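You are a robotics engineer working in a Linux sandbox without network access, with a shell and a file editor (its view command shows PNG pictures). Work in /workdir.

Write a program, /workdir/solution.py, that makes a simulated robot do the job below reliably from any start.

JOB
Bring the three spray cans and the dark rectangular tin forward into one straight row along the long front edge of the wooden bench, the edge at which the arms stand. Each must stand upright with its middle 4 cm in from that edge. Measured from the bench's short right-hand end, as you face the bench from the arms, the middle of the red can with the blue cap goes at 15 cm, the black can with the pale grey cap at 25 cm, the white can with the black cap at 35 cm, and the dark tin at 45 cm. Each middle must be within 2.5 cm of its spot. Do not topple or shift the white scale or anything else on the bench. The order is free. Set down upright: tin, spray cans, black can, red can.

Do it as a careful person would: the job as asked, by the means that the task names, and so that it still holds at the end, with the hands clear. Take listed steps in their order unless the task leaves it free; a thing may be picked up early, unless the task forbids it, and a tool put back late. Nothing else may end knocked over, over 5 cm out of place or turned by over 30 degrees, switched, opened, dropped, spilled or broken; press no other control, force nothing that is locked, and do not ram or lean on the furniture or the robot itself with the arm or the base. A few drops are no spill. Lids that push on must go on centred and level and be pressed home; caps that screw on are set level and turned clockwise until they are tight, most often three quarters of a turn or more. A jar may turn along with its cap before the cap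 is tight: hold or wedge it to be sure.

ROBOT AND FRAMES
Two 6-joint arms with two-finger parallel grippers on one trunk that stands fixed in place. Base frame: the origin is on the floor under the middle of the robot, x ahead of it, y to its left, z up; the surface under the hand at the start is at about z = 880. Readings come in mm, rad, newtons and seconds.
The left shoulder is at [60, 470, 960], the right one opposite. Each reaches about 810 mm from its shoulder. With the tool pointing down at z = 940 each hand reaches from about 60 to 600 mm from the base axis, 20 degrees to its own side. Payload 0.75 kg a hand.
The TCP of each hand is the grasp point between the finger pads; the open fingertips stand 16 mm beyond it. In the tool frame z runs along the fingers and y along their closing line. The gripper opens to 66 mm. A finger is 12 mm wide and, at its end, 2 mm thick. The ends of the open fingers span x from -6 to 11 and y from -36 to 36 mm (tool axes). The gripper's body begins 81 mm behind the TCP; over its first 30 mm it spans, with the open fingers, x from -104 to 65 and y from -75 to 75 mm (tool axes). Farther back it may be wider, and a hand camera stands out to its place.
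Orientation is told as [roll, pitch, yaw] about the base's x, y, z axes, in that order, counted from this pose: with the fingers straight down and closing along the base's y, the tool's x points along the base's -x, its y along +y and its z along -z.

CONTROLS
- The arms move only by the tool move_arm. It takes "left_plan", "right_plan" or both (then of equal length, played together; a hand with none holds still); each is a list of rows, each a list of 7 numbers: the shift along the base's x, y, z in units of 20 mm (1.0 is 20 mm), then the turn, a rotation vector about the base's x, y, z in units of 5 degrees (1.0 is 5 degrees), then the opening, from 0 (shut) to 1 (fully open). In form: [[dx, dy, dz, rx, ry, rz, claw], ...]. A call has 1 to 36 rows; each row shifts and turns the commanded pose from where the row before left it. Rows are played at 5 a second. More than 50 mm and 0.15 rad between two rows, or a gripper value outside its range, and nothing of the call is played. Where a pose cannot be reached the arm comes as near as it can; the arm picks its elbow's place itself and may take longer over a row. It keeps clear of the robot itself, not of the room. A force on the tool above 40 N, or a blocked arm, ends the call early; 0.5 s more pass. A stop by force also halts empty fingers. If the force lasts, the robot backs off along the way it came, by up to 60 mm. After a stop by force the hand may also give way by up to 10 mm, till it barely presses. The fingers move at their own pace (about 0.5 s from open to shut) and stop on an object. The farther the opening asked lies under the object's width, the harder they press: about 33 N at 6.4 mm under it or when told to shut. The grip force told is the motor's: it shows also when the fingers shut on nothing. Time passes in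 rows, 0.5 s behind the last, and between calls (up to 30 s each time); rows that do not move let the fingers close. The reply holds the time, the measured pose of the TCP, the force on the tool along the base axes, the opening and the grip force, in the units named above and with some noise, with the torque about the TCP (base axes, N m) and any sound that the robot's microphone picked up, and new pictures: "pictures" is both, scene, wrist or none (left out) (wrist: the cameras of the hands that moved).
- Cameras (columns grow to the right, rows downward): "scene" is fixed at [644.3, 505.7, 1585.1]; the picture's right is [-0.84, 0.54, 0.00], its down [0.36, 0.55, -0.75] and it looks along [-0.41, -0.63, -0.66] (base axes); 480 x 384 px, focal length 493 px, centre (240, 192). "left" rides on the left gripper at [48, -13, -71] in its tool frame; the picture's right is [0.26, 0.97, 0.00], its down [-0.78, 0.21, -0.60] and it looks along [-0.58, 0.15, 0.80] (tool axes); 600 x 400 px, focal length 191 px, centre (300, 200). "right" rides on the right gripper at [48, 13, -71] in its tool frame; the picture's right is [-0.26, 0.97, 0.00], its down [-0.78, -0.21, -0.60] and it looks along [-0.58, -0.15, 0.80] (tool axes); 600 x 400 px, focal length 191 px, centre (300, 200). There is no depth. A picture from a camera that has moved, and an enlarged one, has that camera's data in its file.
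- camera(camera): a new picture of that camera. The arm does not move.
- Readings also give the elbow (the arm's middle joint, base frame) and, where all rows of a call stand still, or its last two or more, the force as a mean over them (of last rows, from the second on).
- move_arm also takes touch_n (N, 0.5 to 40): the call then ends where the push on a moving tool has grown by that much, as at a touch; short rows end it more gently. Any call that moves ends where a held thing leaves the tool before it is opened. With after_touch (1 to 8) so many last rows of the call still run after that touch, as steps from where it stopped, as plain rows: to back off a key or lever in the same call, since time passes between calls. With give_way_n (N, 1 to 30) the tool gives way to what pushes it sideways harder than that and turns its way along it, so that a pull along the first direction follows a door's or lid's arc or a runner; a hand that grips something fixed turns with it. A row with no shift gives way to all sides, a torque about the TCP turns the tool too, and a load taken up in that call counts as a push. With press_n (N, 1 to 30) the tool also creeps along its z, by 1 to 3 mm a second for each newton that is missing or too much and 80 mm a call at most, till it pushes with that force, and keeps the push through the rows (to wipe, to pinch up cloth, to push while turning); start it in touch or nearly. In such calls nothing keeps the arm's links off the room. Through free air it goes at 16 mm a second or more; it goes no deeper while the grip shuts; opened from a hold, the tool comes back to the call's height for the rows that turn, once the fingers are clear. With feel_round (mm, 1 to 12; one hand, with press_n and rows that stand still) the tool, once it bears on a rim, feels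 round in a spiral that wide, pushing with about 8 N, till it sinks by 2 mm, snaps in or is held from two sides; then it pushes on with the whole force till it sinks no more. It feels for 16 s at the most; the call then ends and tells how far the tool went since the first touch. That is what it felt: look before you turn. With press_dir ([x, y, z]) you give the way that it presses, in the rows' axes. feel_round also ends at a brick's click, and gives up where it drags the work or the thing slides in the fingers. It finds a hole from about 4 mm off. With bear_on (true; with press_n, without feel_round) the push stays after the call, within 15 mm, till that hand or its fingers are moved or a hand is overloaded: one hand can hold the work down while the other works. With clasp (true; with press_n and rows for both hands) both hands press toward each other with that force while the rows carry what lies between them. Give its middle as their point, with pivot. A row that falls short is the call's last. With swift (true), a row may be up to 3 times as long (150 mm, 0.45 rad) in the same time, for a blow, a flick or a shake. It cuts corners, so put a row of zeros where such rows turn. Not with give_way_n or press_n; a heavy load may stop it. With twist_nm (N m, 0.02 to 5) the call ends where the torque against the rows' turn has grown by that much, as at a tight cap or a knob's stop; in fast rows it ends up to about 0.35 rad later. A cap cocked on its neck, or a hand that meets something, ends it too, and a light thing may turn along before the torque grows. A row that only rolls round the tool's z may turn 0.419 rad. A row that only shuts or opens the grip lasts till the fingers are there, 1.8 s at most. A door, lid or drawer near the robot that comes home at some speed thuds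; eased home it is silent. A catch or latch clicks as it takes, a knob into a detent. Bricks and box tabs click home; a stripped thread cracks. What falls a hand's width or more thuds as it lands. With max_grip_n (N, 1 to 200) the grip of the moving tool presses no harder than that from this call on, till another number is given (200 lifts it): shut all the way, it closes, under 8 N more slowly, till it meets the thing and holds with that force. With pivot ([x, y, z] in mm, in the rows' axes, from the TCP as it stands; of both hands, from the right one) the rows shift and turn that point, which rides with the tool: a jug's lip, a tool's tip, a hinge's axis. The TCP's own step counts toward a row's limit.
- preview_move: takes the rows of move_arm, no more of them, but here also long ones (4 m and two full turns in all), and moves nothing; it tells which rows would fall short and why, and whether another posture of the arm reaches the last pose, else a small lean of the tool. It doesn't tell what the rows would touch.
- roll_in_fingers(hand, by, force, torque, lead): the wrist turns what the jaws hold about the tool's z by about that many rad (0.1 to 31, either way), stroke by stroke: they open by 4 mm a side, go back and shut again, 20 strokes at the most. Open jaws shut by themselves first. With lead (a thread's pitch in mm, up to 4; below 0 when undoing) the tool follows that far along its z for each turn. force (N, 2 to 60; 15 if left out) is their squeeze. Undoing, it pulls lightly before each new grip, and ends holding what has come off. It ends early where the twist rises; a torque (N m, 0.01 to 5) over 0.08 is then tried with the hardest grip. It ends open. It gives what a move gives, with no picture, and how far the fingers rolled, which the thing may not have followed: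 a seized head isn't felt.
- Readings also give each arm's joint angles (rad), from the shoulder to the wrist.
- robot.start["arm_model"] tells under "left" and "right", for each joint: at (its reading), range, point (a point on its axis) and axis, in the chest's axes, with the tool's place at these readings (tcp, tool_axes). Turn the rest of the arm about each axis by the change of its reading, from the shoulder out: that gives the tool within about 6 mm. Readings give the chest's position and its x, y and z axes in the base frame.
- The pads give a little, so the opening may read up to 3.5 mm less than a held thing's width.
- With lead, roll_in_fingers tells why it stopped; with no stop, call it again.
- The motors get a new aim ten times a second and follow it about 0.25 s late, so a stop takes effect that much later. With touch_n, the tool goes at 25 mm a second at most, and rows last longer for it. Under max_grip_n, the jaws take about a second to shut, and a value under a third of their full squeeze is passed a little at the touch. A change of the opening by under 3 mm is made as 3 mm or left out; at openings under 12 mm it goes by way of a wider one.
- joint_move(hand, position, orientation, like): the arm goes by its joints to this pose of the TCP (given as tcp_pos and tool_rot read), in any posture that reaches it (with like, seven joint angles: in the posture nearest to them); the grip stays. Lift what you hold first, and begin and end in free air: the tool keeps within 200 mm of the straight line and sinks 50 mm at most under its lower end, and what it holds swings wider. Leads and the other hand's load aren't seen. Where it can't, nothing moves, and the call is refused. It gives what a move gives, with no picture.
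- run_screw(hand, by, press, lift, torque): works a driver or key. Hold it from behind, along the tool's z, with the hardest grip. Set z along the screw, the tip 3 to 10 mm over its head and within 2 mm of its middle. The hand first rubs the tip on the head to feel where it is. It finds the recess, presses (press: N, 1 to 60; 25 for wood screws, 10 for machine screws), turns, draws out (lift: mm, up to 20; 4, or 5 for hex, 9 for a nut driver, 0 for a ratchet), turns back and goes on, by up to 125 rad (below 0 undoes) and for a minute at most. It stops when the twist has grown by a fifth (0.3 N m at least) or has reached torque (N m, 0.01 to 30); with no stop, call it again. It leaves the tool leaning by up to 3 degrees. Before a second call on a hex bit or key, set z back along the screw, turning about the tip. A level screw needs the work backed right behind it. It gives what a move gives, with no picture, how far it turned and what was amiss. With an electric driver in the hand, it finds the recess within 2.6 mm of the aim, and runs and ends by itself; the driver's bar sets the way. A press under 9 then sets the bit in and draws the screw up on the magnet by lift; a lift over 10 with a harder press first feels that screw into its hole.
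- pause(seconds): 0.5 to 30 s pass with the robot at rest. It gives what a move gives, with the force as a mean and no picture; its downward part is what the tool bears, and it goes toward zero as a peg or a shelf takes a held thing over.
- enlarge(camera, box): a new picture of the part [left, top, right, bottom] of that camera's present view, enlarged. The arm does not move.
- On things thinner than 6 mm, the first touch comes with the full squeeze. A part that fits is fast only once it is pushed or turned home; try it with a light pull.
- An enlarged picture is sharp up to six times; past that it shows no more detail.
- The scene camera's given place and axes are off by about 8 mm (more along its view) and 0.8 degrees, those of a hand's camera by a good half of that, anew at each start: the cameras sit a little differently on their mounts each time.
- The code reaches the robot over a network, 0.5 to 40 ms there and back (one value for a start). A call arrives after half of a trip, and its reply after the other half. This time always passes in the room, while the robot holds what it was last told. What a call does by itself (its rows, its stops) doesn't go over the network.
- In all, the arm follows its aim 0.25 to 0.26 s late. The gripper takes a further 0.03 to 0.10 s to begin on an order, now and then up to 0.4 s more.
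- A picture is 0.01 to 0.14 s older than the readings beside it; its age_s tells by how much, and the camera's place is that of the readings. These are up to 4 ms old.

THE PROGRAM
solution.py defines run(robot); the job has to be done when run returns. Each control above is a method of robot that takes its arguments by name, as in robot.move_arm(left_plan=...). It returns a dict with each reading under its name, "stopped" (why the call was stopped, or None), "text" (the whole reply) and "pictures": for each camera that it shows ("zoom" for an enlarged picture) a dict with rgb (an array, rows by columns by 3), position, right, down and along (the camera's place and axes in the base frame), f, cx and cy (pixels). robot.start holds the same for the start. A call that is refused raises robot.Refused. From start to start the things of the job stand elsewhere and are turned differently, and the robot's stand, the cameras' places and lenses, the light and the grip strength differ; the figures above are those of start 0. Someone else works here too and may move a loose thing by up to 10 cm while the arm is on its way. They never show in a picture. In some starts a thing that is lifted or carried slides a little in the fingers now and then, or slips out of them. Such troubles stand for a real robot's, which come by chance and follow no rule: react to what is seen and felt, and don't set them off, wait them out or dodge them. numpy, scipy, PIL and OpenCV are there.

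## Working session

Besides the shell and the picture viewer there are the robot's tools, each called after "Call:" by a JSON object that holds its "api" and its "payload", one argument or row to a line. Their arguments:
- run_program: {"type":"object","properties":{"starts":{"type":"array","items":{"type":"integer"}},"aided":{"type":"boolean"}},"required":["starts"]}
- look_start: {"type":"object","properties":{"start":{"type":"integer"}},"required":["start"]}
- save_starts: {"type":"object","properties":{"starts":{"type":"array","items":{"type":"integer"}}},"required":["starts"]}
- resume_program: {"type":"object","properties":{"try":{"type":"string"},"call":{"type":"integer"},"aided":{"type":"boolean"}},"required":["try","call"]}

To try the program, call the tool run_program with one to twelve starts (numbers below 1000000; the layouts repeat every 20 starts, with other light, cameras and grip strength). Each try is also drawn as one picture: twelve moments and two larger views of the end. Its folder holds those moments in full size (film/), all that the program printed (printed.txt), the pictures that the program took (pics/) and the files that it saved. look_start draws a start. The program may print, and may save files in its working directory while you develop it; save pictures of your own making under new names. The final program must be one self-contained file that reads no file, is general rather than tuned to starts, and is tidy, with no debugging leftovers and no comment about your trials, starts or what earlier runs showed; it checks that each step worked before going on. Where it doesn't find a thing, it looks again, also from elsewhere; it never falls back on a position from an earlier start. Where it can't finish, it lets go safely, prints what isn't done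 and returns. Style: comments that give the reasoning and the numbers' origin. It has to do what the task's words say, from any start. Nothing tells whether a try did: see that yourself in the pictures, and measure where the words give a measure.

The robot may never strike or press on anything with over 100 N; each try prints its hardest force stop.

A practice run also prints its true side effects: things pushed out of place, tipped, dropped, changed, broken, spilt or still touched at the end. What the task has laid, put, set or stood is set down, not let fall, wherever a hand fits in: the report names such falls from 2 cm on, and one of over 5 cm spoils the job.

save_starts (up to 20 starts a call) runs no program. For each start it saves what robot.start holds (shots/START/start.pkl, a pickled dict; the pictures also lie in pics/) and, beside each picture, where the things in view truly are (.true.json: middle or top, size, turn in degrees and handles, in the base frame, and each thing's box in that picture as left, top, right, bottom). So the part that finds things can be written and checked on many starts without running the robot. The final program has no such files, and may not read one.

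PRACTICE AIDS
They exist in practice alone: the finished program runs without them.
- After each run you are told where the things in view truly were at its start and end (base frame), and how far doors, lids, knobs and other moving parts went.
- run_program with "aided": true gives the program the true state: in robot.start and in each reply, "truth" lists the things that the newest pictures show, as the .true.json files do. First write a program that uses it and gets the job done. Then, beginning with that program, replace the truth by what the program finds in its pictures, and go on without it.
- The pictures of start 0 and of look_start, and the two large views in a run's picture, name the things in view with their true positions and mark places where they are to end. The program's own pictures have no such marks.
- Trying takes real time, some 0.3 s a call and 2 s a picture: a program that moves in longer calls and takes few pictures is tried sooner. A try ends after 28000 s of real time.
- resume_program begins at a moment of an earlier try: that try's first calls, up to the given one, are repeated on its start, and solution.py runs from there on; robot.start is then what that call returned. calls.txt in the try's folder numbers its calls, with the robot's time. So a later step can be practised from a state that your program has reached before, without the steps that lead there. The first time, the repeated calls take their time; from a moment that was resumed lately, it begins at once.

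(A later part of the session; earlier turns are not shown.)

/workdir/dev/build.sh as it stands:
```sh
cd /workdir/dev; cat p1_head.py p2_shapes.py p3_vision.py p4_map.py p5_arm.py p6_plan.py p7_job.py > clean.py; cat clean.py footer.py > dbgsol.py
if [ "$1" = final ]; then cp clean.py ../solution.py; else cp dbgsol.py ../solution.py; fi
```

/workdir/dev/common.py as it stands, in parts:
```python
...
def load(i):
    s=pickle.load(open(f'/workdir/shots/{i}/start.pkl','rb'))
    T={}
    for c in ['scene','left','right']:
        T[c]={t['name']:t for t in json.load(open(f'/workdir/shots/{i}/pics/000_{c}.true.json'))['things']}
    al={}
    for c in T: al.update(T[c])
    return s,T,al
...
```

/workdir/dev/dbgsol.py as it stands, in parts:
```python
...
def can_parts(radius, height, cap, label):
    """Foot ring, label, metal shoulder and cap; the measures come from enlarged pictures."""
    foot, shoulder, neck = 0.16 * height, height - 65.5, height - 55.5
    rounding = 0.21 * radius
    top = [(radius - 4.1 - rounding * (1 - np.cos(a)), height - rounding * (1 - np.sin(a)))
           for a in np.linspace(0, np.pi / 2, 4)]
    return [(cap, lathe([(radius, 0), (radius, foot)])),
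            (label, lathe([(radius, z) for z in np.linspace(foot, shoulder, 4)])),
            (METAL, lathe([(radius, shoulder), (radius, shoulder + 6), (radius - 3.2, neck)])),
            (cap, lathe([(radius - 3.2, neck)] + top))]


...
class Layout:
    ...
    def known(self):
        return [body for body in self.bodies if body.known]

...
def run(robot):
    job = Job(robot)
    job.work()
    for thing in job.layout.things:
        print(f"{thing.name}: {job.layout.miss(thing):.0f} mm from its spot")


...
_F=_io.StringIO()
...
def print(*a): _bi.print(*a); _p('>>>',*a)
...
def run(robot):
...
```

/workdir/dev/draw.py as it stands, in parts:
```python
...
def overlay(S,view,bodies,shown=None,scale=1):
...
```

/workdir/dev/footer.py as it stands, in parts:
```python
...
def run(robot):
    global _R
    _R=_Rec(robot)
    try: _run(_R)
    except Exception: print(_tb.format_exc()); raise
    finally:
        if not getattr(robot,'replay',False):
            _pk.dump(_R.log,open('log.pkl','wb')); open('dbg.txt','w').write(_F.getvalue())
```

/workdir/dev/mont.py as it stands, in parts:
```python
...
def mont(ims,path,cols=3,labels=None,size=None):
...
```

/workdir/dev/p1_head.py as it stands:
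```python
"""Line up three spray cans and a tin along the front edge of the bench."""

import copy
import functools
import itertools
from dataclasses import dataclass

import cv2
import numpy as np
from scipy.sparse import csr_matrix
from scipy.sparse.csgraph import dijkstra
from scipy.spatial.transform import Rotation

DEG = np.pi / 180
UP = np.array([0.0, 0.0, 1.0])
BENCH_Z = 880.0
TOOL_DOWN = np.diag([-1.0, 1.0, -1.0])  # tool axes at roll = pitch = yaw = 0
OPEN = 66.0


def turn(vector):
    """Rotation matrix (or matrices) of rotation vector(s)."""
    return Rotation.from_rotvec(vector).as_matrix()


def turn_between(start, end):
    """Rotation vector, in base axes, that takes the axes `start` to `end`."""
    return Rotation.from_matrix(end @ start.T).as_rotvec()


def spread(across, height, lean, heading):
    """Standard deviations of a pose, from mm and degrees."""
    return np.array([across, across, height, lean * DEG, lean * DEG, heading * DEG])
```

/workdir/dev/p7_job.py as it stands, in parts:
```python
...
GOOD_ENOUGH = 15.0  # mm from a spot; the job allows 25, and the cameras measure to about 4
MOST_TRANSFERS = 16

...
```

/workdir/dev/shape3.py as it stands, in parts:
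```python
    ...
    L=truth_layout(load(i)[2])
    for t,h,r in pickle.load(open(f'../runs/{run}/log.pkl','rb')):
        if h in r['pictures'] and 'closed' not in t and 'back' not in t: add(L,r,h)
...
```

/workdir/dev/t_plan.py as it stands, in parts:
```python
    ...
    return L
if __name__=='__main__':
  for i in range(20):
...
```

Call:
{"api": "run_program", "payload": {
  "starts": [1,2,3,4,5,6,7,8],
  "aided": true
}}

```text
start 1: the program ran to its end; ended at 332 s after 238 calls; force stops 0; side effects: none; picture: runs/006_start1/film.png
truly, at the start (base frame, mm): chalk line tin middle [381.0, 250.0, 937.0], turned -100.0 degrees; primer spray can middle [440.0, -72.0, 975.0], turned -134.0 degrees; cutting oil can middle [487.0, -198.0, 970.0], turned -119.0 degrees; leak finder can middle [411.0, -254.0, 965.0], turned 12.0 degrees; scale tare button middle [425.0, 20.0, 919.0], slid to -0.0 (shut 0.0, open 4.0); parts scale middle [500.0, 80.0, 900.0], turned -90.0 degrees; outlet tester middle [624.0, 280.0, 1020.0], turned -90.0 degrees
truly, at the end (base frame, mm): chalk line tin middle [290.0, 97.0, 937.0], turned -97.0 degrees; island north edge top [330.0, 800.0, 880.0], turned 90.0 degrees; primer spray can middle [291.0, 4.0, 975.0], turned -134.0 degrees; cutting oil can middle [487.0, -198.0, 970.0], turned -119.0 degrees; leak finder can middle [287.0, -201.0, 965.0], turned 13.0 degrees; scale tare button middle [425.0, 20.0, 919.0], slid to -0.0 (shut 0.0, open 4.0); parts scale middle [500.0, 80.0, 900.0], turned -90.0 degrees; ground fault test button middle [641.0, 428.0, 1025.0], slid to -0.0 (shut 0.0, open 4.0); ground fault reset button middle [641.0, 392.0, 1025.0], slid to -0.0 (shut 0.0, open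 4.0); print button middle [458.0, 755.0, 934.0], slid to -0.0 (shut 0.0, open 4.0); test pump lever middle [880.0, -224.0, 1237.0], turned to -0.0 degrees (shut 0.0, open 28.0); outlet tester middle [624.0, 280.0, 1020.0], turned -90.0 degrees; label printer cord middle [565.0, 644.0, 918.0]
truly, parts that move: scale tare button slides from 0 (shut) to 4 (open) mm: -0 at the start, -0 to -0 on the way, -0 at the end; ground fault reset button slides from 0 (shut) to 4 (open) mm: -0 at the start, -0 to -0 on the way, -0 at the end; ground fault test button slides from 0 (shut) to 4 (open) mm: -0 at the start, -0 to -0 on the way, -0 at the end; fuses drawer slides from 0 (shut) to 270 (open) mm: 0 at the start, 0 to 0 on the way, 0 at the end; test pump lever turns from 0 (shut) to 28 (open) degrees: -0 at the start, -0 to -0 on the way, -0 at the end; print button slides from 0 (shut) to 4 (open) mm: -0 at the start, -0 to -0 on the way, -0 at the end
Looking again: something was moved.
Looking again: the black can is not where it was.
Looking again: the black can is not where it was.
Looking again: the black can is not where it was.
Looking again: the black can is not where it was.
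Looking again: the black can is not where it was.
Looking again: the black can is not where it was.
Looking again: the black can is not where it was.
Looking again: the black can is not where it was.
Looking again: the black can is not where it was.
Looking again: the black can is not where it was.
Looking again: the black can is not where it was.
Looking again: the black can is not where it was.
red can: 3 mm from its spot
black can: inf mm from its spot
white can: 4 mm from its spot
tin: 2 mm from its spot

start 2: the program crashed; ended at 6 s after 2 calls; force stops 0; side effects: none; picture: runs/006_start2/film.png
truly, at the start (base frame, mm): chalk line tin middle [364.0, 226.0, 937.0], turned 88.0 degrees; primer spray can middle [402.0, -174.0, 975.0], turned 77.0 degrees; cutting oil can middle [480.0, -261.0, 970.0], turned -161.0 degrees; leak finder can middle [402.0, -337.0, 965.0], turned -77.0 degrees; scale tare button middle [425.0, -30.0, 919.0], slid to -0.0 (shut 0.0, open 4.0); parts scale middle [500.0, 30.0, 900.0], turned -90.0 degrees; outlet tester middle [624.0, 230.0, 1020.0], turned -90.0 degrees
truly, at the end (base frame, mm): chalk line tin middle [364.0, 226.0, 937.0], turned 88.0 degrees; primer spray can middle [402.0, -174.0, 975.0], turned 77.0 degrees; cutting oil can middle [480.0, -261.0, 970.0], turned -161.0 degrees; leak finder can middle [402.0, -337.0, 965.0], turned -77.0 degrees; scale tare button middle [425.0, -30.0, 919.0], slid to -0.0 (shut 0.0, open 4.0); parts scale middle [500.0, 30.0, 900.0], turned -90.0 degrees; outlet tester middle [624.0, 230.0, 1020.0], turned -90.0 degrees
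truly, parts that move: scale tare button slides from 0 (shut) to 4 (open) mm: -0 at the start, -0 to -0 on the way, -0 at the end
Traceback (most recent call last):
  File "solution.py", line 1192, in run
    try: _run(_R)
         ~~~~^^^^
  File "solution.py", line 1140, in run
    job.work()
    ~~~~~~~~^^
  File "solution.py", line 1121, in work
    self.measure_bench()
    ~~~~~~~~~~~~~~~~~~^^
  File "solution.py", line 994, in measure_bench
    self.overlook(self.left, 60, 560)
    ~~~~~~~~~~~~~^^^^^^^^^^^^^^^^^^^^
  File "solution.py", line 984, in overlook
    arm.travel(p, 0.0, tilt)
    ~~~~~~~~~~^^^^^^^^^^^^^^
  File "solution.py", line 746, in travel
    self.move(poses + [(p, poses[-1][1])])
    ~~~~~~~~~^^^^^^^^^^^^^^^^^^^^^^^^^^^^^
  File "solution.py", line 729, in move
    self.play(np.array(rows[first:first + 36]).tolist())
    ~~~~~~~~~^^^^^^^^^^^^^^^^^^^^^^^^^^^^^^^^^^^^^^^^^^^
  File "solution.py", line 703, in play
    raise Setback(f"the {self.side} arm stopped: {reply['stopped'] or 'out of reach'}")
<run_path>.Setback: the left arm stopped: out of reach

Traceback (most recent call last):
  File "solution.py", line 1192, in run
    try: _run(_R)
         ~~~~^^^^
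  File "solution.py", line 1140, in run
    job.work()
    ~~~~~~~~^^
  File "solution.py", line 1121, in work
    self.measure_bench()
    ~~~~~~~~~~~~~~~~~~^^
  File "solution.py", line 994, in measure_bench
    self.overlook(self.left, 60, 560)
    ~~~~~~~~~~~~~^^^^^^^^^^^^^^^^^^^^
  File "solution.py", line 984, in overlook
    arm.travel(p, 0.0, tilt)
    ~~~~~~~~~~^^^^^^^^^^^^^^
  File "solution.py", line 746, in travel
    self.move(poses + [(p, poses[-1][1])])
    ~~~~~~~~~^^^^^^^^^^^^^^^^^^^^^^^^^^^^^
  File "solution.py", line 729, in move
    self.play(np.array(rows[first:first + 36]).tolist())
    ~~~~~~~~~^^^^^^^^^^^^^^^^^^^^^^^^^^^^^^^^^^^^^^^^^^^
  File "solution.py", line 703, in play
    raise Setback(f"the {self.side} arm stopped: {reply['stopped'] or 'out of reach'}")
<run_path>.Setback: the left arm stopped: out of reach

start 3: the program ran to its end; ended at 332 s after 247 calls; force stops 0; side effects: none; picture: runs/006_start3/film.png
truly, at the start (base frame, mm): chalk line tin middle [433.0, 317.0, 937.0], turned 173.0 degrees; island north edge top [380.0, 850.0, 880.0], turned 90.0 degrees; primer spray can middle [456.0, -62.0, 975.0], turned -89.0 degrees; cutting oil can middle [540.0, -130.0, 970.0], turned 90.0 degrees; leak finder can middle [467.0, -168.0, 965.0], turned 26.0 degrees; scale tare button middle [475.0, 70.0, 919.0], slid to -0.0 (shut 0.0, open 4.0); parts scale middle [550.0, 130.0, 900.0], turned -90.0 degrees
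truly, at the end (base frame, mm): chalk line tin middle [344.0, 144.0, 937.0], turned 99.0 degrees; island north edge top [380.0, 850.0, 880.0], turned 90.0 degrees; primer spray can middle [341.0, 52.0, 975.0], turned -89.0 degrees; cutting oil can middle [540.0, -130.0, 970.0], turned 90.0 degrees; leak finder can middle [343.0, -147.0, 965.0], turned 27.0 degrees; scale tare button middle [475.0, 70.0, 919.0], slid to -0.0 (shut 0.0, open 4.0); parts scale middle [550.0, 130.0, 900.0], turned -90.0 degrees; test pump lever middle [930.0, -174.0, 1237.0], turned to -0.0 degrees (shut 0.0, open 28.0)
truly, parts that move: scale tare button slides from 0 (shut) to 4 (open) mm: -0 at the start, -0 to -0 on the way, -0 at the end; ground fault reset button slides from 0 (shut) to 4 (open) mm: -0 at the start, -0 to -0 on the way, -0 at the end; ground fault test button slides from 0 (shut) to 4 (open) mm: -0 at the start, -0 to -0 on the way, -0 at the end; fuses drawer slides from 0 (shut) to 270 (open) mm: 0 at the start, 0 to 0 on the way, 0 at the end; test pump lever turns from 0 (shut) to 28 (open) degrees: -0 at the start, -0 to -0 on the way, -0 at the end
Looking again: the black can is not where it was.
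Looking again: the black can is not where it was.
Looking again: the black can is not where it was.
Looking again: the black can is not where it was.
Looking again: the black can is not where it was.
Looking again: the black can is not where it was.
Looking again: the black can is not where it was.
Looking again: the black can is not where it was.
Looking again: the black can is not where it was.
Looking again: the black can is not where it was.
Looking again: the black can is not where it was.
Looking again: the black can is not where it was.
Looking again: the black can is not where it was.
red can: 3 mm from its spot
black can: inf mm from its spot
white can: 2 mm from its spot
tin: 7 mm from its spot

start 4: the program ran to its end; ended at 284 s after 196 calls; force stops 0; side effects: none; picture: runs/006_start4/film.png
truly, at the start (base frame, mm): chalk line tin middle [423.0, 299.0, 937.0], turned -99.0 degrees; primer spray can middle [456.0, -116.0, 975.0], turned 114.0 degrees; cutting oil can middle [506.0, -207.0, 970.0], turned -115.0 degrees; leak finder can middle [476.0, -289.0, 965.0], turned -73.0 degrees; scale tare button middle [475.0, 20.0, 919.0], slid to -0.0 (shut 0.0, open 4.0); parts scale middle [550.0, 80.0, 900.0], turned -90.0 degrees
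truly, at the end (base frame, mm): chalk line tin middle [343.0, 96.0, 937.0], turned -83.0 degrees; island north edge top [380.0, 800.0, 880.0], turned 90.0 degrees; primer spray can middle [339.0, 2.0, 975.0], turned 145.0 degrees; cutting oil can middle [506.0, -207.0, 970.0], turned -115.0 degrees; leak finder can middle [339.0, -206.0, 965.0], turned -73.0 degrees; scale tare button middle [475.0, 20.0, 919.0], slid to -0.0 (shut 0.0, open 4.0); parts scale middle [550.0, 80.0, 900.0], turned -90.0 degrees
truly, parts that move: scale tare button slides from 0 (shut) to 4 (open) mm: -0 at the start, -0 to -0 on the way, -0 at the end; ground fault reset button slides from 0 (shut) to 4 (open) mm: -0 at the start, -0 to -0 on the way, -0 at the end; ground fault test button slides from 0 (shut) to 4 (open) mm: -0 at the start, -0 to -0 on the way, -0 at the end; fuses drawer slides from 0 (shut) to 270 (open) mm: 0 at the start, 0 to 0 on the way, 0 at the end; print button slides from 0 (shut) to 4 (open) mm: -0 at the start, -0 to -0 on the way, -0 at the end
Looking again: the black can is not where it was.
Looking again: the black can is not where it was.
Looking again: the black can is not where it was.
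Looking again: the black can is not where it was.
Looking again: the black can is not where it was.
Looking again: the black can is not where it was.
Looking again: the black can is not where it was.
Looking again: the black can is not where it was.
Looking again: the black can is not where it was.
Looking again: the black can is not where it was.
Looking again: the black can is not where it was.
Looking again: the black can is not where it was.
Looking again: the black can is not where it was.
red can: 7 mm from its spot
black can: inf mm from its spot
white can: 2 mm from its spot
tin: 5 mm from its spot

start 5: the program crashed; ended at 6 s after 2 calls; force stops 0; side effects: none; picture: runs/006_start5/film.png
truly, at the start (base frame, mm): chalk line tin middle [396.0, 179.0, 937.0], turned -84.0 degrees; primer spray can middle [400.0, -121.0, 975.0], turned 133.0 degrees; cutting oil can middle [485.0, -197.0, 970.0], turned 88.0 degrees; leak finder can middle [421.0, -325.0, 965.0], turned -30.0 degrees; scale tare button middle [425.0, -30.0, 919.0], slid to -0.0 (shut 0.0, open 4.0); parts scale middle [500.0, 30.0, 900.0], turned -90.0 degrees; outlet tester middle [624.0, 230.0, 1020.0], turned -90.0 degrees
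truly, at the end (base frame, mm): chalk line tin middle [396.0, 179.0, 937.0], turned -84.0 degrees; primer spray can middle [400.0, -121.0, 975.0], turned 133.0 degrees; cutting oil can middle [485.0, -197.0, 970.0], turned 88.0 degrees; leak finder can middle [421.0, -325.0, 965.0], turned -30.0 degrees; scale tare button middle [425.0, -30.0, 919.0], slid to -0.0 (shut 0.0, open 4.0); parts scale middle [500.0, 30.0, 900.0], turned -90.0 degrees; outlet tester middle [624.0, 230.0, 1020.0], turned -90.0 degrees
truly, parts that move: scale tare button slides from 0 (shut) to 4 (open) mm: -0 at the start, -0 to -0 on the way, -0 at the end
Traceback (most recent call last):
  File "solution.py", line 1192, in run
    try: _run(_R)
         ~~~~^^^^
  File "solution.py", line 1140, in run
    job.work()
    ~~~~~~~~^^
  File "solution.py", line 1121, in work
    self.measure_bench()
    ~~~~~~~~~~~~~~~~~~^^
  File "solution.py", line 994, in measure_bench
    self.overlook(self.left, 60, 560)
    ~~~~~~~~~~~~~^^^^^^^^^^^^^^^^^^^^
  File "solution.py", line 984, in overlook
    arm.travel(p, 0.0, tilt)
    ~~~~~~~~~~^^^^^^^^^^^^^^
  File "solution.py", line 746, in travel
    self.move(poses + [(p, poses[-1][1])])
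    ~~~~~~~~~^^^^^^^^^^^^^^^^^^^^^^^^^^^^^
  File "solution.py", line 729, in move
    self.play(np.array(rows[first:first + 36]).tolist())
    ~~~~~~~~~^^^^^^^^^^^^^^^^^^^^^^^^^^^^^^^^^^^^^^^^^^^
  File "solution.py", line 703, in play
    raise Setback(f"the {self.side} arm stopped: {reply['stopped'] or 'out of reach'}")
<run_path>.Setback: the left arm stopped: out of reach

Traceback (most recent call last):
  File "solution.py", line 1192, in run
    try: _run(_R)
         ~~~~^^^^
  File "solution.py", line 1140, in run
    job.work()
    ~~~~~~~~^^
  File "solution.py", line 1121, in work
    self.measure_bench()
    ~~~~~~~~~~~~~~~~~~^^
  File "solution.py", line 994, in measure_bench
    self.overlook(self.left, 60, 560)
    ~~~~~~~~~~~~~^^^^^^^^^^^^^^^^^^^^
  File "solution.py", line 984, in overlook
    arm.travel(p, 0.0, tilt)
    ~~~~~~~~~~^^^^^^^^^^^^^^
  File "solution.py", line 746, in travel
    self.move(poses + [(p, poses[-1][1])])
    ~~~~~~~~~^^^^^^^^^^^^^^^^^^^^^^^^^^^^^
  File "solution.py", line 729, in move
    self.play(np.array(rows[first:first + 36]).tolist())
    ~~~~~~~~~^^^^^^^^^^^^^^^^^^^^^^^^^^^^^^^^^^^^^^^^^^^
  File "solution.py", line 703, in play
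    raise Setback(f"the {self.side} arm stopped: {reply['stopped'] or 'out of reach'}")
<run_path>.Setback: the left arm stopped: out of reach

start 6: the program ran to its end; ended at 280 s after 193 calls; force stops 0; side effects: none; picture: runs/006_start6/film.png
truly, at the start (base frame, mm): chalk line tin middle [490.0, 310.0, 937.0], turned 180.0 degrees; island north edge top [430.0, 800.0, 880.0], turned 90.0 degrees; primer spray can middle [513.0, -68.0, 975.0], turned -150.0 degrees; cutting oil can middle [558.0, -168.0, 970.0], turned -94.0 degrees; leak finder can middle [529.0, -243.0, 965.0], turned -11.0 degrees; scale tare button middle [525.0, 20.0, 919.0], slid to -0.0 (shut 0.0, open 4.0); parts scale middle [600.0, 80.0, 900.0], turned -90.0 degrees
truly, at the end (base frame, mm): chalk line tin middle [390.0, 97.0, 937.0], turned 90.0 degrees; island north edge top [430.0, 800.0, 880.0], turned 90.0 degrees; primer spray can middle [392.0, 3.0, 975.0], turned -150.0 degrees; cutting oil can middle [558.0, -168.0, 970.0], turned -94.0 degrees; leak finder can middle [389.0, -199.0, 965.0], turned -8.0 degrees; scale tare button middle [525.0, 20.0, 919.0], slid to -0.0 (shut 0.0, open 4.0); parts scale middle [600.0, 80.0, 900.0], turned -90.0 degrees
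truly, parts that move: scale tare button slides from 0 (shut) to 4 (open) mm: -0 at the start, -0 to -0 on the way, -0 at the end; ground fault reset button slides from 0 (shut) to 4 (open) mm: -0 at the start, -0 to -0 on the way, -0 at the end; ground fault test button slides from 0 (shut) to 4 (open) mm: -0 at the start, -0 to -0 on the way, -0 at the end; fuses drawer slides from 0 (shut) to 270 (open) mm: 0 at the start, 0 to 0 on the way, 0 at the end; print button slides from 0 (shut) to 4 (open) mm: -0 at the start, -0 to -0 on the way, -0 at the end
Looking again: the black can is not where it was.
Looking again: the black can is not where it was.
Looking again: the black can is not where it was.
Looking again: the black can is not where it was.
Looking again: the black can is not where it was.
Looking again: the black can is not where it was.
Looking again: the black can is not where it was.
Looking again: the black can is not where it was.
Looking again: the black can is not where it was.
Looking again: the black can is not where it was.
Looking again: the black can is not where it was.
Looking again: the black can is not where it was.
Looking again: the black can is not where it was.
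red can: 1 mm from its spot
black can: inf mm from its spot
white can: 4 mm from its spot
tin: 3 mm from its spot

start 7: the program ran to its end; ended at 243 s after 179 calls; force stops 0; side effects: none; picture: runs/006_start7/film.png
truly, at the start (base frame, mm): chalk line tin middle [433.0, 293.0, 937.0], turned 101.0 degrees; island north edge top [380.0, 850.0, 880.0], turned 90.0 degrees; primer spray can middle [469.0, -11.0, 975.0], turned 5.0 degrees; cutting oil can middle [498.0, -130.0, 970.0], turned 176.0 degrees; leak finder can middle [469.0, -253.0, 965.0], turned 124.0 degrees; print button middle [508.0, 805.0, 934.0], slid to -0.0 (shut 0.0, open 4.0); label printer lid middle [578.0, 850.0, 964.0], turned to -0.0 degrees (shut 0.0, open 95.0); label printer middle [528.0, 850.0, 920.0], turned -90.0 degrees; label printer cord middle [615.0, 694.0, 918.0]; scale tare button middle [475.0, 70.0, 919.0], slid to -0.0 (shut 0.0, open 4.0); label printer plug middle [686.0, 670.0, 1020.0], turned -90.0 degrees; new label tape cassette middle [500.0, 985.0, 890.0], turned -90.0 degrees; moisture meter switch middle [415.0, 1053.0, 914.0], turned to -0.0 degrees (shut 0.0, open 50.0); moisture meter middle [373.0, 1050.0, 894.0], turned -180.0 degrees; parts scale middle [550.0, 130.0, 900.0], turned -90.0 degrees
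truly, at the end (base frame, mm): chalk line tin middle [342.0, 144.0, 937.0], turned 87.0 degrees; island north edge top [380.0, 850.0, 880.0], turned 90.0 degrees; primer spray can middle [342.0, 41.0, 975.0], turned 4.0 degrees; cutting oil can middle [498.0, -130.0, 970.0], turned 176.0 degrees; leak finder can middle [469.0, -253.0, 965.0], turned 124.0 degrees; scale tare button middle [475.0, 70.0, 919.0], slid to -0.0 (shut 0.0, open 4.0); parts scale middle [550.0, 130.0, 900.0], turned -90.0 degrees
truly, parts that move: print button slides from 0 (shut) to 4 (open) mm: -0 at the start, -0 to -0 on the way, -0 at the end; label printer lid turns from 0 (shut) to 95 (open) degrees: -0 at the start, -0 to -0 on the way, -0 at the end; scale tare button slides from 0 (shut) to 4 (open) mm: -0 at the start, -0 to -0 on the way, -0 at the end; moisture meter switch turns from 0 (shut) to 50 (open) degrees: -0 at the start, -0 to -0 on the way, -0 at the end; ground fault reset button slides from 0 (shut) to 4 (open) mm: -0 at the start, -0 to -0 on the way, -0 at the end; ground fault test button slides from 0 (shut) to 4 (open) mm: -0 at the start, -0 to -0 on the way, -0 at the end; fuses drawer slides from 0 (shut) to 270 (open) mm: 0 at the start, 0 to 0 on the way, 0 at the end
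Looking again: the black can is not where it was.
Looking again: the black can is not where it was.
Looking again: the black can is not where it was.
Looking again: the black can is not where it was.
Looking again: the black can is not where it was.
Looking again: the black can is not where it was.
Looking again: the black can is not where it was.
Looking again: the black can is not where it was.
Looking again: the black can is not where it was.
Looking again: the black can is not where it was.
Looking again: the black can is not where it was.
Looking again: the black can is not where it was.
Looking again: the black can is not where it was.
Looking again: the black can is not where it was.
red can: 167 mm from its spot
black can: inf mm from its spot
white can: 8 mm from its spot
tin: 3 mm from its spot

start 8: the program ran to its end; ended at 356 s after 254 calls; force stops 0; side effects: none; picture: runs/006_start8/film.png
truly, at the start (base frame, mm): chalk line tin middle [375.0, 275.0, 937.0], turned -86.0 degrees; primer spray can middle [405.0, -83.0, 975.0], turned 147.0 degrees; cutting oil can middle [490.0, -180.0, 970.0], turned 90.0 degrees; leak finder can middle [429.0, -202.0, 965.0], turned -96.0 degrees; scale tare button middle [425.0, 20.0, 919.0], slid to -0.0 (shut 0.0, open 4.0); parts scale middle [500.0, 80.0, 900.0], turned -90.0 degrees; outlet tester middle [624.0, 280.0, 1020.0], turned -90.0 degrees
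truly, at the end (base frame, mm): chalk line tin middle [294.0, 96.0, 937.0], turned -86.0 degrees; island north edge top [330.0, 800.0, 880.0], turned 90.0 degrees; primer spray can middle [290.0, -6.0, 975.0], turned 148.0 degrees; cutting oil can middle [490.0, -180.0, 970.0], turned 90.0 degrees; leak finder can middle [288.0, -199.0, 965.0], turned -97.0 degrees; scale tare button middle [425.0, 20.0, 919.0], slid to -0.0 (shut 0.0, open 4.0); parts scale middle [500.0, 80.0, 900.0], turned -90.0 degrees; ground fault test button middle [641.0, 428.0, 1025.0], slid to -0.0 (shut 0.0, open 4.0); ground fault reset button middle [641.0, 392.0, 1025.0], slid to -0.0 (shut 0.0, open 4.0); print button middle [458.0, 755.0, 934.0], slid to -0.0 (shut 0.0, open 4.0); test pump lever middle [880.0, -224.0, 1237.0], turned to -0.0 degrees (shut 0.0, open 28.0); outlet tester middle [624.0, 280.0, 1020.0], turned -90.0 degrees
truly, parts that move: scale tare button slides from 0 (shut) to 4 (open) mm: -0 at the start, -0 to -0 on the way, -0 at the end; ground fault reset button slides from 0 (shut) to 4 (open) mm: -0 at the start, -0 to -0 on the way, -0 at the end; ground fault test button slides from 0 (shut) to 4 (open) mm: -0 at the start, -0 to -0 on the way, -0 at the end; fuses drawer slides from 0 (shut) to 270 (open) mm: 0 at the start, 0 to 0 on the way, 0 at the end; test pump lever turns from 0 (shut) to 28 (open) degrees: -0 at the start, -0 to -0 on the way, -0 at the end; print button slides from 0 (shut) to 4 (open) mm: -0 at the start, -0 to -0 on the way, -0 at the end
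Looking again: the black can is not where it was.
Looking again: the black can is not where it was.
Looking again: the black can is not where it was.
Looking again: the black can is not where it was.
Looking again: the black can is not where it was.
Looking again: the black can is not where it was.
Looking again: the black can is not where it was.
Looking again: the black can is not where it was.
Looking again: the black can is not where it was.
Looking again: the black can is not where it was.
Looking again: the black can is not where it was.
Looking again: the black can is not where it was.
Looking again: the black can is not where it was.
red can: 2 mm from its spot
black can: inf mm from its spot
white can: 6 mm from its spot
tin: 4 mm from its spot
```

```bash
cd /workdir/dev; cat draw.py mont.py; cat > replay.py <<'EOF'
import pickle,glob,sys,numpy as np,importlib,os
from PIL import Image
class Done(BaseException): pass
def load_run(folder):
    log=pickle.load(open(folder+'/log.pkl','rb'))
    files=sorted(glob.glob(folder+'/pics/*.png'))
    first={f.split('_')[-1][:-4]:f for f in files if os.path.basename(f).startswith('000_')}
    rest=sorted([f for f in files if not os.path.basename(f).startswith('000_')],key=lambda f:int(os.path.basename(f).split('_')[0]))
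    for c,p in log[0][2]['pictures'].items(): p['file']=first[c]
    for n,k,r in log[1:]:
        for c,p in r['pictures'].items():
            f=rest.pop(0); assert c in f,(c,f); p['file']=f
    return log
def fill(r):
    for p in r['pictures'].values():
        if 'rgb' not in p: p['rgb']=np.array(Image.open(p['file']).convert('RGB'))
    return r
class Replay:
    replay=True
    class Refused(Exception): pass
    def __init__(s,folder,upto=10**9): s.log=load_run(folder); s.start=fill(s.log[0][2]); s.i=0; s.upto=upto
    def __getattr__(s,n):
        def f(**k):
            s.i+=1
            if s.i>=len(s.log) or s.i>s.upto: raise Done()
            m,kk,r=s.log[s.i]
            if m!=n or (n=='camera' and k!=kk): print('DIVERGED at',s.i,n,m); raise Done()
            return fill(r)
        return f
def replay(folder,upto=10**9,hook=None,own=False):
    import runpy,types
    S=types.ModuleType('S'); sys.modules['S']=S; exec(compile(open(folder+'/solution.py' if own else '/workdir/dev/dbgsol.py').read(),'sol','exec'),S.__dict__)
    S._HOOK=(lambda *a: hook(S,*a)) if hook else None
    try: S.run(Replay(folder,upto))
    except Done: pass
    return S
if __name__=='__main__':
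    # replay.py folder n1,n2,...  -> overlay montage
    from draw import overlay; from mont import mont
    ns=[int(x) for x in sys.argv[2].split(',')]; ims=[];lab=[]
    def hook(S,L,views,n):
        if n in ns:
            for v in views: ims.append(overlay(S,v,L.bodies,L.known(),1.5 if len(ns)>1 else 2)); lab.append(str(n))
    S=replay(sys.argv[1],max(ns),hook,own=len(sys.argv)>3)
    for l in S._F.getvalue().split('\n'):
        if any(f'LOOK#{n} ' in l for n in ns): print(l)
    mont(ims,'/workdir/pics/replay.png',2,lab)
EOF
cd ..; cat runs/006_start2/dbg.txt | head; cat runs/006_start5/dbg.txt | head -4; for s in 1 3 4 6 7 8; do echo == $s; grep -A9 -m1 "PLAN black" runs/006_start$s/dbg.txt | grep -v "^   #"; done
```

```text
import numpy as np, cv2
def overlay(S,view,bodies,shown=None,scale=1):
    im=view.rgb.astype(np.uint8).copy()
    im[view.blind]=(im[view.blind]*0.6+[60,0,60]).astype(np.uint8)
    im=cv2.resize(im,None,fx=scale,fy=scale,interpolation=cv2.INTER_CUBIC)
    for b in (shown or [b for b in bodies if b.known]):
        o=S.Outline(view,b)
        if not len(o.rows) or not len(o.visible(view.cover(b,bodies)).rows): continue
        g,m=o.edges(3); u,d=view.project(o.points)
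        for x,ok in zip(u,(abs(g)<1.2+.5*view.f/d)&(m>.35)):
            cv2.circle(im,tuple(((x+.5)*scale-.5).round().astype(int).tolist()),1,(0,255,0) if ok else (255,0,0),-1)
    return im
import numpy as np, cv2
from PIL import Image
def mont(ims,path,cols=3,labels=None,size=None):
    if size: ims=[cv2.resize(i,size,interpolation=cv2.INTER_AREA) for i in ims]
    H=max(i.shape[0] for i in ims);W=max(i.shape[1] for i in ims)
    rows=(len(ims)+cols-1)//cols
    out=np.zeros((rows*H,cols*W,3),np.uint8)
    for k,i in enumerate(ims):
        i=np.ascontiguousarray(i).copy()
        if labels: cv2.putText(i,str(labels[k]),(4,16),0,0.55,(255,0,255),2)
        out[k//cols*H:k//cols*H+i.shape[0],k%cols*W:k%cols*W+i.shape[1]]=i
    Image.fromarray(out).save(path)
== 1
== 3
== 4
== 6
== 7
== 8cat: runs/006_start2/dbg.txt: No such file or directory
cat: runs/006_start5/dbg.txt: No such file or directory
grep: runs/006_start1/dbg.txt: No such file or directory
grep: runs/006_start3/dbg.txt: No such file or directory
grep: runs/006_start4/dbg.txt: No such file or directory
grep: runs/006_start6/dbg.txt: No such file or directory
grep: runs/006_start7/dbg.txt: No such file or directory
grep: runs/006_start8/dbg.txt: No such file or directory
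```

```bash
cd /workdir; ls -la runs/006_start1 runs/006_start2; find / -name "dbg.txt" -o -name "log.pkl" 2>/dev/null | head; ls -la /workdir
```

```text
runs/006_start1:
total 1496
drwxr-xr-x  4 agent agent    4096 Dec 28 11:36 .
drwxr-xr-x 14 agent agent    4096 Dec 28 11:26 ..
-rw-r--r--  1 agent agent    4629 Jan  1  1970 calls.txt
drwxr-xr-x  2 agent agent    4096 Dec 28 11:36 film
-rw-r--r--  1 agent agent 1437606 Jan  1  1970 film.png
drwxr-xr-x  2 agent agent   12288 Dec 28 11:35 pics
-rw-r--r--  1 agent agent     750 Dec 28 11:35 printed.txt
-rw-r--r--  1 agent agent   56414 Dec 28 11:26 solution.py

runs/006_start2:
total 1168
drwxr-xr-x  4 agent agent    4096 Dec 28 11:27 .
drwxr-xr-x 14 agent agent    4096 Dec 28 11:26 ..
-rw-r--r--  1 agent agent      34 Jan  1  1970 calls.txt
drwxr-xr-x  2 agent agent    4096 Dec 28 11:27 film
-rw-r--r--  1 agent agent 1110048 Jan  1  1970 film.png
drwxr-xr-x  2 agent agent    4096 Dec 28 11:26 pics
-rw-r--r--  1 agent agent    2146 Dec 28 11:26 printed.txt
-rw-r--r--  1 agent agent   56414 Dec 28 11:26 solution.py
/workdir/runs/003_start0/log.pkl
/workdir/runs/004_start19/log.pkl
total 84
drwxr-xr-x  7 agent agent  4096 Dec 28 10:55 .
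drwxr-xr-x 22 root  root   4096 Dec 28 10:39 ..
drwxr-xr-x  2 agent agent  4096 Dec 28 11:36 dev
drwxr-xr-x  2 agent agent  4096 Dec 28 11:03 pics
drwxr-xr-x 14 agent agent  4096 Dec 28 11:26 runs
drwxr-xr-x 22 agent agent  4096 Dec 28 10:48 shots
-rw-r--r--  1 agent agent 56414 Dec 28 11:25 solution.py
drwxr-xr-x  3 agent agent  4096 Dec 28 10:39 start0
```

```bash
cd /workdir/dev; sed -i "s/if not getattr(robot,'replay',False):/if type(robot).__name__!='Replay':/" footer.py; sed -i 's/^MOST_TRANSFERS = 16/MOST_TRANSFERS = 5/' p7_job.py; sh build.sh
```

```text
(no output)
```

Call:
{"api": "run_program", "payload": {
  "starts": [2,7],
  "aided": true
}}

```text
start 2: the program crashed; ended at 5 s after 2 calls; force stops 0; side effects: none; picture: runs/007_start2/film.png
truly, at the start (base frame, mm): chalk line tin middle [364.0, 226.0, 937.0], turned 88.0 degrees; primer spray can middle [402.0, -174.0, 975.0], turned 77.0 degrees; cutting oil can middle [480.0, -261.0, 970.0], turned -161.0 degrees; leak finder can middle [402.0, -337.0, 965.0], turned -77.0 degrees; scale tare button middle [425.0, -30.0, 919.0], slid to -0.0 (shut 0.0, open 4.0); parts scale middle [500.0, 30.0, 900.0], turned -90.0 degrees; outlet tester middle [624.0, 230.0, 1020.0], turned -90.0 degrees
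truly, at the end (base frame, mm): chalk line tin middle [364.0, 226.0, 937.0], turned 88.0 degrees; primer spray can middle [402.0, -174.0, 975.0], turned 77.0 degrees; cutting oil can middle [480.0, -261.0, 970.0], turned -161.0 degrees; leak finder can middle [402.0, -337.0, 965.0], turned -77.0 degrees; scale tare button middle [425.0, -30.0, 919.0], slid to -0.0 (shut 0.0, open 4.0); parts scale middle [500.0, 30.0, 900.0], turned -90.0 degrees; outlet tester middle [624.0, 230.0, 1020.0], turned -90.0 degrees
truly, parts that move: scale tare button slides from 0 (shut) to 4 (open) mm: -0 at the start, -0 to -0 on the way, -0 at the end
Traceback (most recent call last):
  File "solution.py", line 1192, in run
    try: _run(_R)
         ~~~~^^^^
  File "solution.py", line 1140, in run
    job.work()
    ~~~~~~~~^^
  File "solution.py", line 1121, in work
    self.measure_bench()
    ~~~~~~~~~~~~~~~~~~^^
  File "solution.py", line 994, in measure_bench
    self.overlook(self.left, 60, 560)
    ~~~~~~~~~~~~~^^^^^^^^^^^^^^^^^^^^
  File "solution.py", line 984, in overlook
    arm.travel(p, 0.0, tilt)
    ~~~~~~~~~~^^^^^^^^^^^^^^
  File "solution.py", line 746, in travel
    self.move(poses + [(p, poses[-1][1])])
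    ~~~~~~~~~^^^^^^^^^^^^^^^^^^^^^^^^^^^^^
  File "solution.py", line 729, in move
    self.play(np.array(rows[first:first + 36]).tolist())
    ~~~~~~~~~^^^^^^^^^^^^^^^^^^^^^^^^^^^^^^^^^^^^^^^^^^^
  File "solution.py", line 703, in play
    raise Setback(f"the {self.side} arm stopped: {reply['stopped'] or 'out of reach'}")
<run_path>.Setback: the left arm stopped: out of reach

Traceback (most recent call last):
  File "solution.py", line 1192, in run
    try: _run(_R)
         ~~~~^^^^
  File "solution.py", line 1140, in run
    job.work()
    ~~~~~~~~^^
  File "solution.py", line 1121, in work
    self.measure_bench()
    ~~~~~~~~~~~~~~~~~~^^
  File "solution.py", line 994, in measure_bench
    self.overlook(self.left, 60, 560)
    ~~~~~~~~~~~~~^^^^^^^^^^^^^^^^^^^^
  File "solution.py", line 984, in overlook
    arm.travel(p, 0.0, tilt)
    ~~~~~~~~~~^^^^^^^^^^^^^^
  File "solution.py", line 746, in travel
    self.move(poses + [(p, poses[-1][1])])
    ~~~~~~~~~^^^^^^^^^^^^^^^^^^^^^^^^^^^^^
  File "solution.py", line 729, in move
    self.play(np.array(rows[first:first + 36]).tolist())
    ~~~~~~~~~^^^^^^^^^^^^^^^^^^^^^^^^^^^^^^^^^^^^^^^^^^^
  File "solution.py", line 703, in play
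    raise Setback(f"the {self.side} arm stopped: {reply['stopped'] or 'out of reach'}")
<run_path>.Setback: the left arm stopped: out of reach

start 7: the program ran to its end; ended at 110 s after 82 calls; force stops 0; side effects: none; picture: runs/007_start7/film.png
truly, at the start (base frame, mm): chalk line tin middle [433.0, 293.0, 937.0], turned 101.0 degrees; island north edge top [380.0, 850.0, 880.0], turned 90.0 degrees; primer spray can middle [469.0, -11.0, 975.0], turned 5.0 degrees; cutting oil can middle [498.0, -130.0, 970.0], turned 176.0 degrees; leak finder can middle [469.0, -253.0, 965.0], turned 124.0 degrees; print button middle [508.0, 805.0, 934.0], slid to -0.0 (shut 0.0, open 4.0); label printer lid middle [578.0, 850.0, 964.0], turned to -0.0 degrees (shut 0.0, open 95.0); label printer middle [528.0, 850.0, 920.0], turned -90.0 degrees; label printer cord middle [615.0, 694.0, 918.0]; scale tare button middle [475.0, 70.0, 919.0], slid to -0.0 (shut 0.0, open 4.0); label printer plug middle [686.0, 670.0, 1020.0], turned -90.0 degrees; new label tape cassette middle [500.0, 985.0, 890.0], turned -90.0 degrees; moisture meter switch middle [415.0, 1053.0, 914.0], turned to -0.0 degrees (shut 0.0, open 50.0); moisture meter middle [373.0, 1050.0, 894.0], turned -180.0 degrees; parts scale middle [550.0, 130.0, 900.0], turned -90.0 degrees
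truly, at the end (base frame, mm): chalk line tin middle [343.0, 143.0, 937.0], turned 88.0 degrees; island north edge top [380.0, 850.0, 880.0], turned 90.0 degrees; primer spray can middle [347.0, 45.0, 975.0], turned 1.0 degrees; cutting oil can middle [498.0, -130.0, 970.0], turned 176.0 degrees; leak finder can middle [469.0, -253.0, 965.0], turned 124.0 degrees; scale tare button middle [475.0, 70.0, 919.0], slid to -0.0 (shut 0.0, open 4.0); parts scale middle [550.0, 130.0, 900.0], turned -90.0 degrees
truly, parts that move: print button slides from 0 (shut) to 4 (open) mm: -0 at the start, -0 to -0 on the way, -0 at the end; label printer lid turns from 0 (shut) to 95 (open) degrees: -0 at the start, -0 to -0 on the way, -0 at the end; scale tare button slides from 0 (shut) to 4 (open) mm: -0 at the start, -0 to -0 on the way, -0 at the end; moisture meter switch turns from 0 (shut) to 50 (open) degrees: -0 at the start, -0 to -0 on the way, -0 at the end; ground fault reset button slides from 0 (shut) to 4 (open) mm: -0 at the start, -0 to -0 on the way, -0 at the end; ground fault test button slides from 0 (shut) to 4 (open) mm: -0 at the start, -0 to -0 on the way, -0 at the end; fuses drawer slides from 0 (shut) to 270 (open) mm: 0 at the start, 0 to 0 on the way, 0 at the end
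Looking again: the black can is not where it was.
Looking again: the black can is not where it was.
Looking again: the black can is not where it was.
red can: 166 mm from its spot
black can: inf mm from its spot
white can: 8 mm from its spot
tin: 5 mm from its spot
```

```bash
cd /workdir; head -3 runs/007_start2/dbg.txt; cat runs/007_start7/dbg.txt | grep -v "^   #"
```

```text
   #1 t4.3 r n5 d[6,-73,57] at[289,-286,1183] F[0,0,-10] w66.0  
   #2 t5.4 l n7 d[1,100,111] at[286,46,1130] F[-5,9,-5] w66.0  ['left hand out of reach, approached as far as the arm can: row 3 (row 3: joint 5 at its end (1 is at the shoulder); short by 17.0 mm and 0.0 rad)']
>>> Traceback (most recent call last):
 LOOK#5 3v b0.88 red 0.70[1,-1,0] bla 0.69[2,1,0] whi 0.76[2,2,0] tin 0.78[0,6,0] sca 0.83[1,3,1] drift [-1,2,2,1,0,2] [-3,3,4,-4,2,-2] 1.4s
PLAN tin left cost 1.5 tilt 25 az -79->-94 way [[433, 299], [389, 271], [339, 150]] bench [ 300.5 -299.7  880. ]
 LOOK#8 1v b0.76 red 0.47[1,-1,0] bla 0.00[2,1,0] whi 0.72[1,2,0] tin 0.90[0,4,0] sca 0.73[0,5,1] drift [5,1,6,-4,-3,4] 0.1s
 LOOK#11 1v b0.77 red 0.47[1,-1,0] bla 0.00[2,1,0] whi 0.72[1,1,0] tin 0.92[0,5,0] sca 0.68[0,4,1] drift [0,-1,-3,0,0,0] 0.1s
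 LOOK#14 1v b0.62 red 0.40[1,-1,0] bla 0.00[2,1,0] whi 0.71[1,2,0] tin 0.67[-1,4,0] sca 0.40[0,4,1] drift [0,0,-1,0,0,1] 0.1s
 LOOK#21 2v b0.86 red 0.64[2,-1,0] bla 0.56[2,0,0] whi 0.75[1,1,0] tin 0.74[-1,4,0]L1/1z11/12 sca 0.76[1,4,1] drift [0,0,0,0,0,0] 0.2s
 LOOK#23 1v b0.70 red 0.65[1,-2,0] bla 0.00[2,0,0] whi 0.77[1,1,0] tin 0.65[-1,4,0]L1/1z21/20 sca 0.56[0,5,1] drift [-1,-1,0,0,0,0] 0.1s
 LOOK#25 1v b0.33 red 0.71[2,-2,0] bla 0.44[1,0,0] whi 0.71[2,2,0] tin 0.68[-2,10,-1]L1/1z23/24 sca 0.64[1,2,1] drift [-2,5,-1,0,0,0] 0.1s
 LOOK#27 1v b0.24 red 0.73[2,-2,0] bla 0.53[1,0,0] whi 0.00[2,2,0] tin 0.62[-1,7,0]z17/16 sca 0.63[0,4,1] drift [1,-3,2,0,1,0] 0.1s
 LOOK#34 1v b0.25 red 0.67[1,-2,0] bla 0.54[2,0,0] whi 0.43[2,2,0] tin 0.59[-1,5,-1]L1/1 sca 0.60[0,4,1] drift [1,-1,0,0,0,0] 0.1s
 LOOK#37 1v b0.80 red 0.67[3,-1,0] bla 0.66[3,1,0] whi 0.70[2,2,0] tin 0.91[0,4,0] sca 0.72[0,3,1] drift [-1,-1,2,0,0,-1] 0.1s
PLAN white can left cost 2.6 tilt 48 az -45->-45 way [[471, -9], [460, -19], [430, -19], [339, 50]] bench [ 300.5 -299.7  880. ]
 LOOK#39 1v b0.60 red 0.73[3,-1,0] bla 0.70[3,1,0] whi 0.88[0,2,0] tin 0.00[0,4,0] sca 0.74[1,2,1] drift [1,2,-3,1,4,0] 0.1s
 LOOK#43 1v b0.54 red 0.67[3,-1,0] bla 0.64[2,1,0] whi 0.89[0,1,0] tin 0.00[0,4,0] sca 0.82[1,2,1] drift [3,0,-1,0,0,1] 0.1s
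 LOOK#46 1v b0.18 red 0.62[3,0,0] bla 0.69[2,0,0] whi 0.84[1,1,0] tin 0.00[0,4,0] sca 0.83[1,2,1] drift [1,0,0,0,0,0] 0.1s
 LOOK#51 2v b0.79 red 0.66[2,0,0] bla 0.61[2,1,0] whi 0.83[0,1,1]z15/14 tin 0.60[-1,4,0] sca 0.79[1,3,1] drift [0,0,0,0,0,0] 0.2s
 LOOK#53 1v b0.63 red 0.63[2,-1,0] bla 0.44[1,0,0] whi 0.77[-3,2,0]L3/3 tin 0.00[-1,4,0] sca 0.83[1,2,1] drift [-1,-1,0,0,0,0] 0.3s
 LOOK#55 1v b0.64 red 0.65[1,-1,0] bla 0.00[1,0,0] whi 0.77[-3,2,0]L1/3z12/12 tin 0.00[-1,4,0] sca 0.76[0,3,1] drift [0,0,0,0,0,0] 0.1s
 LOOK#57 1v b0.76 red 0.60[1,-1,0] bla 0.00[1,0,0] whi 0.78[-2,3,-1]L1/4z18/19 tin 0.56[-1,3,0] sca 0.76[-1,3,1] drift [0,1,-1,0,0,0] 0.1s
 LOOK#60 1v b0.74 red 0.65[1,-1,0] bla 0.00[1,0,0] whi 0.80[0,3,-1]L3/4 tin 0.57[-1,3,0] sca 0.72[-1,3,1] drift [0,1,-1,0,0,0] 0.1s
 LOOK#63 1v b0.62 red 0.75[2,-1,0] bla 0.66[2,1,0] whi 0.83[1,1,0] tin 0.62[0,2,0] sca 0.82[-1,2,1] drift [-2,-2,0,0,0,0] 0.1s
PLAN black can right cost 1.0 tilt 25 az 30->45 way [[500, -129], [340, -50]] bench [ 300.5 -299.7  880. ]
 LOOK#66 1v b0.45 red 0.87[2,0,0] bla 0.51[2,1,0] whi 0.00[1,1,0] tin 0.00[0,2,0] sca 0.55[-1,2,1] drift [0,-1,0,1,0,-1] 0.3s
>>> Looking again: the black can is not where it was.
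 LOOK#71 3v b0.91 red 0.75[2,-1,0] bla 0.71[2,0,0] whi 0.84[0,2,0] tin 0.68[-1,4,0] sca 0.68[1,3,1] drift [-1,2,-2,0,1,1] [-4,-2,0,-2,1,-5] 1.3s
PLAN black can right cost 0.9 tilt 25 az 30->30 way [[500, -130], [340, -50]] bench [ 300.5 -299.7  880. ]
 LOOK#74 1v b0.50 red 0.83[2,0,0] bla 0.52[2,1,0] whi 0.00[0,2,0] tin 0.00[-1,4,0] sca 0.57[0,2,1] drift [2,-1,1,1,0,-1] 0.3s
>>> Looking again: the black can is not where it was.
 LOOK#79 3v b0.90 red 0.73[2,-1,0] bla 0.64[2,0,0] whi 0.86[0,2,0] tin 0.68[-1,4,0] sca 0.71[1,3,1] drift [-2,1,-2,0,1,1] [-1,0,0,0,0,0] 1.4s
PLAN black can right cost 0.9 tilt 25 az 30->30 way [[500, -130], [340, -50]] bench [ 300.5 -299.7  880. ]
 LOOK#82 1v b0.50 red 0.84[2,0,0] bla 0.53[2,1,0] whi 0.00[0,2,0] tin 0.00[-1,4,0] sca 0.53[0,2,1] drift [2,-1,2,1,0,-1] 0.8s
>>> Looking again: the black can is not where it was.
>>> red can: 166 mm from its spot
>>> black can: inf mm from its spot
>>> white can: 8 mm from its spot
>>> tin: 5 mm from its spot
```

```bash
cd /workdir/dev; python replay.py ../runs/007_start7 66,53,46,25
```

```text
DIVERGED at 60 move_arm camera
DIVERGED at 66 camera camera
 LOOK#25 1v b0.29 red 0.70[2,-2,0] bla 0.44[1,0,0] whi 0.73[2,2,0] tin 0.69[-2,10,-1]L1/1z23/24 sca 0.65[1,2,1] drift [-2,5,-1,0,0,0] 0.1s
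 LOOK#46 1v b0.27 red 0.60[3,0,0] bla 0.69[2,0,0] whi 0.84[1,1,0] tin 0.00[0,4,0] sca 0.83[1,2,1] drift [1,0,0,0,0,0] 0.1s
 LOOK#53 1v b0.61 red 0.60[2,-1,0] bla 0.44[1,0,0] whi 0.76[-3,2,0]L3/3 tin 0.00[-1,4,0] sca 0.81[1,2,1] drift [-1,0,0,0,0,0] 0.3s
```

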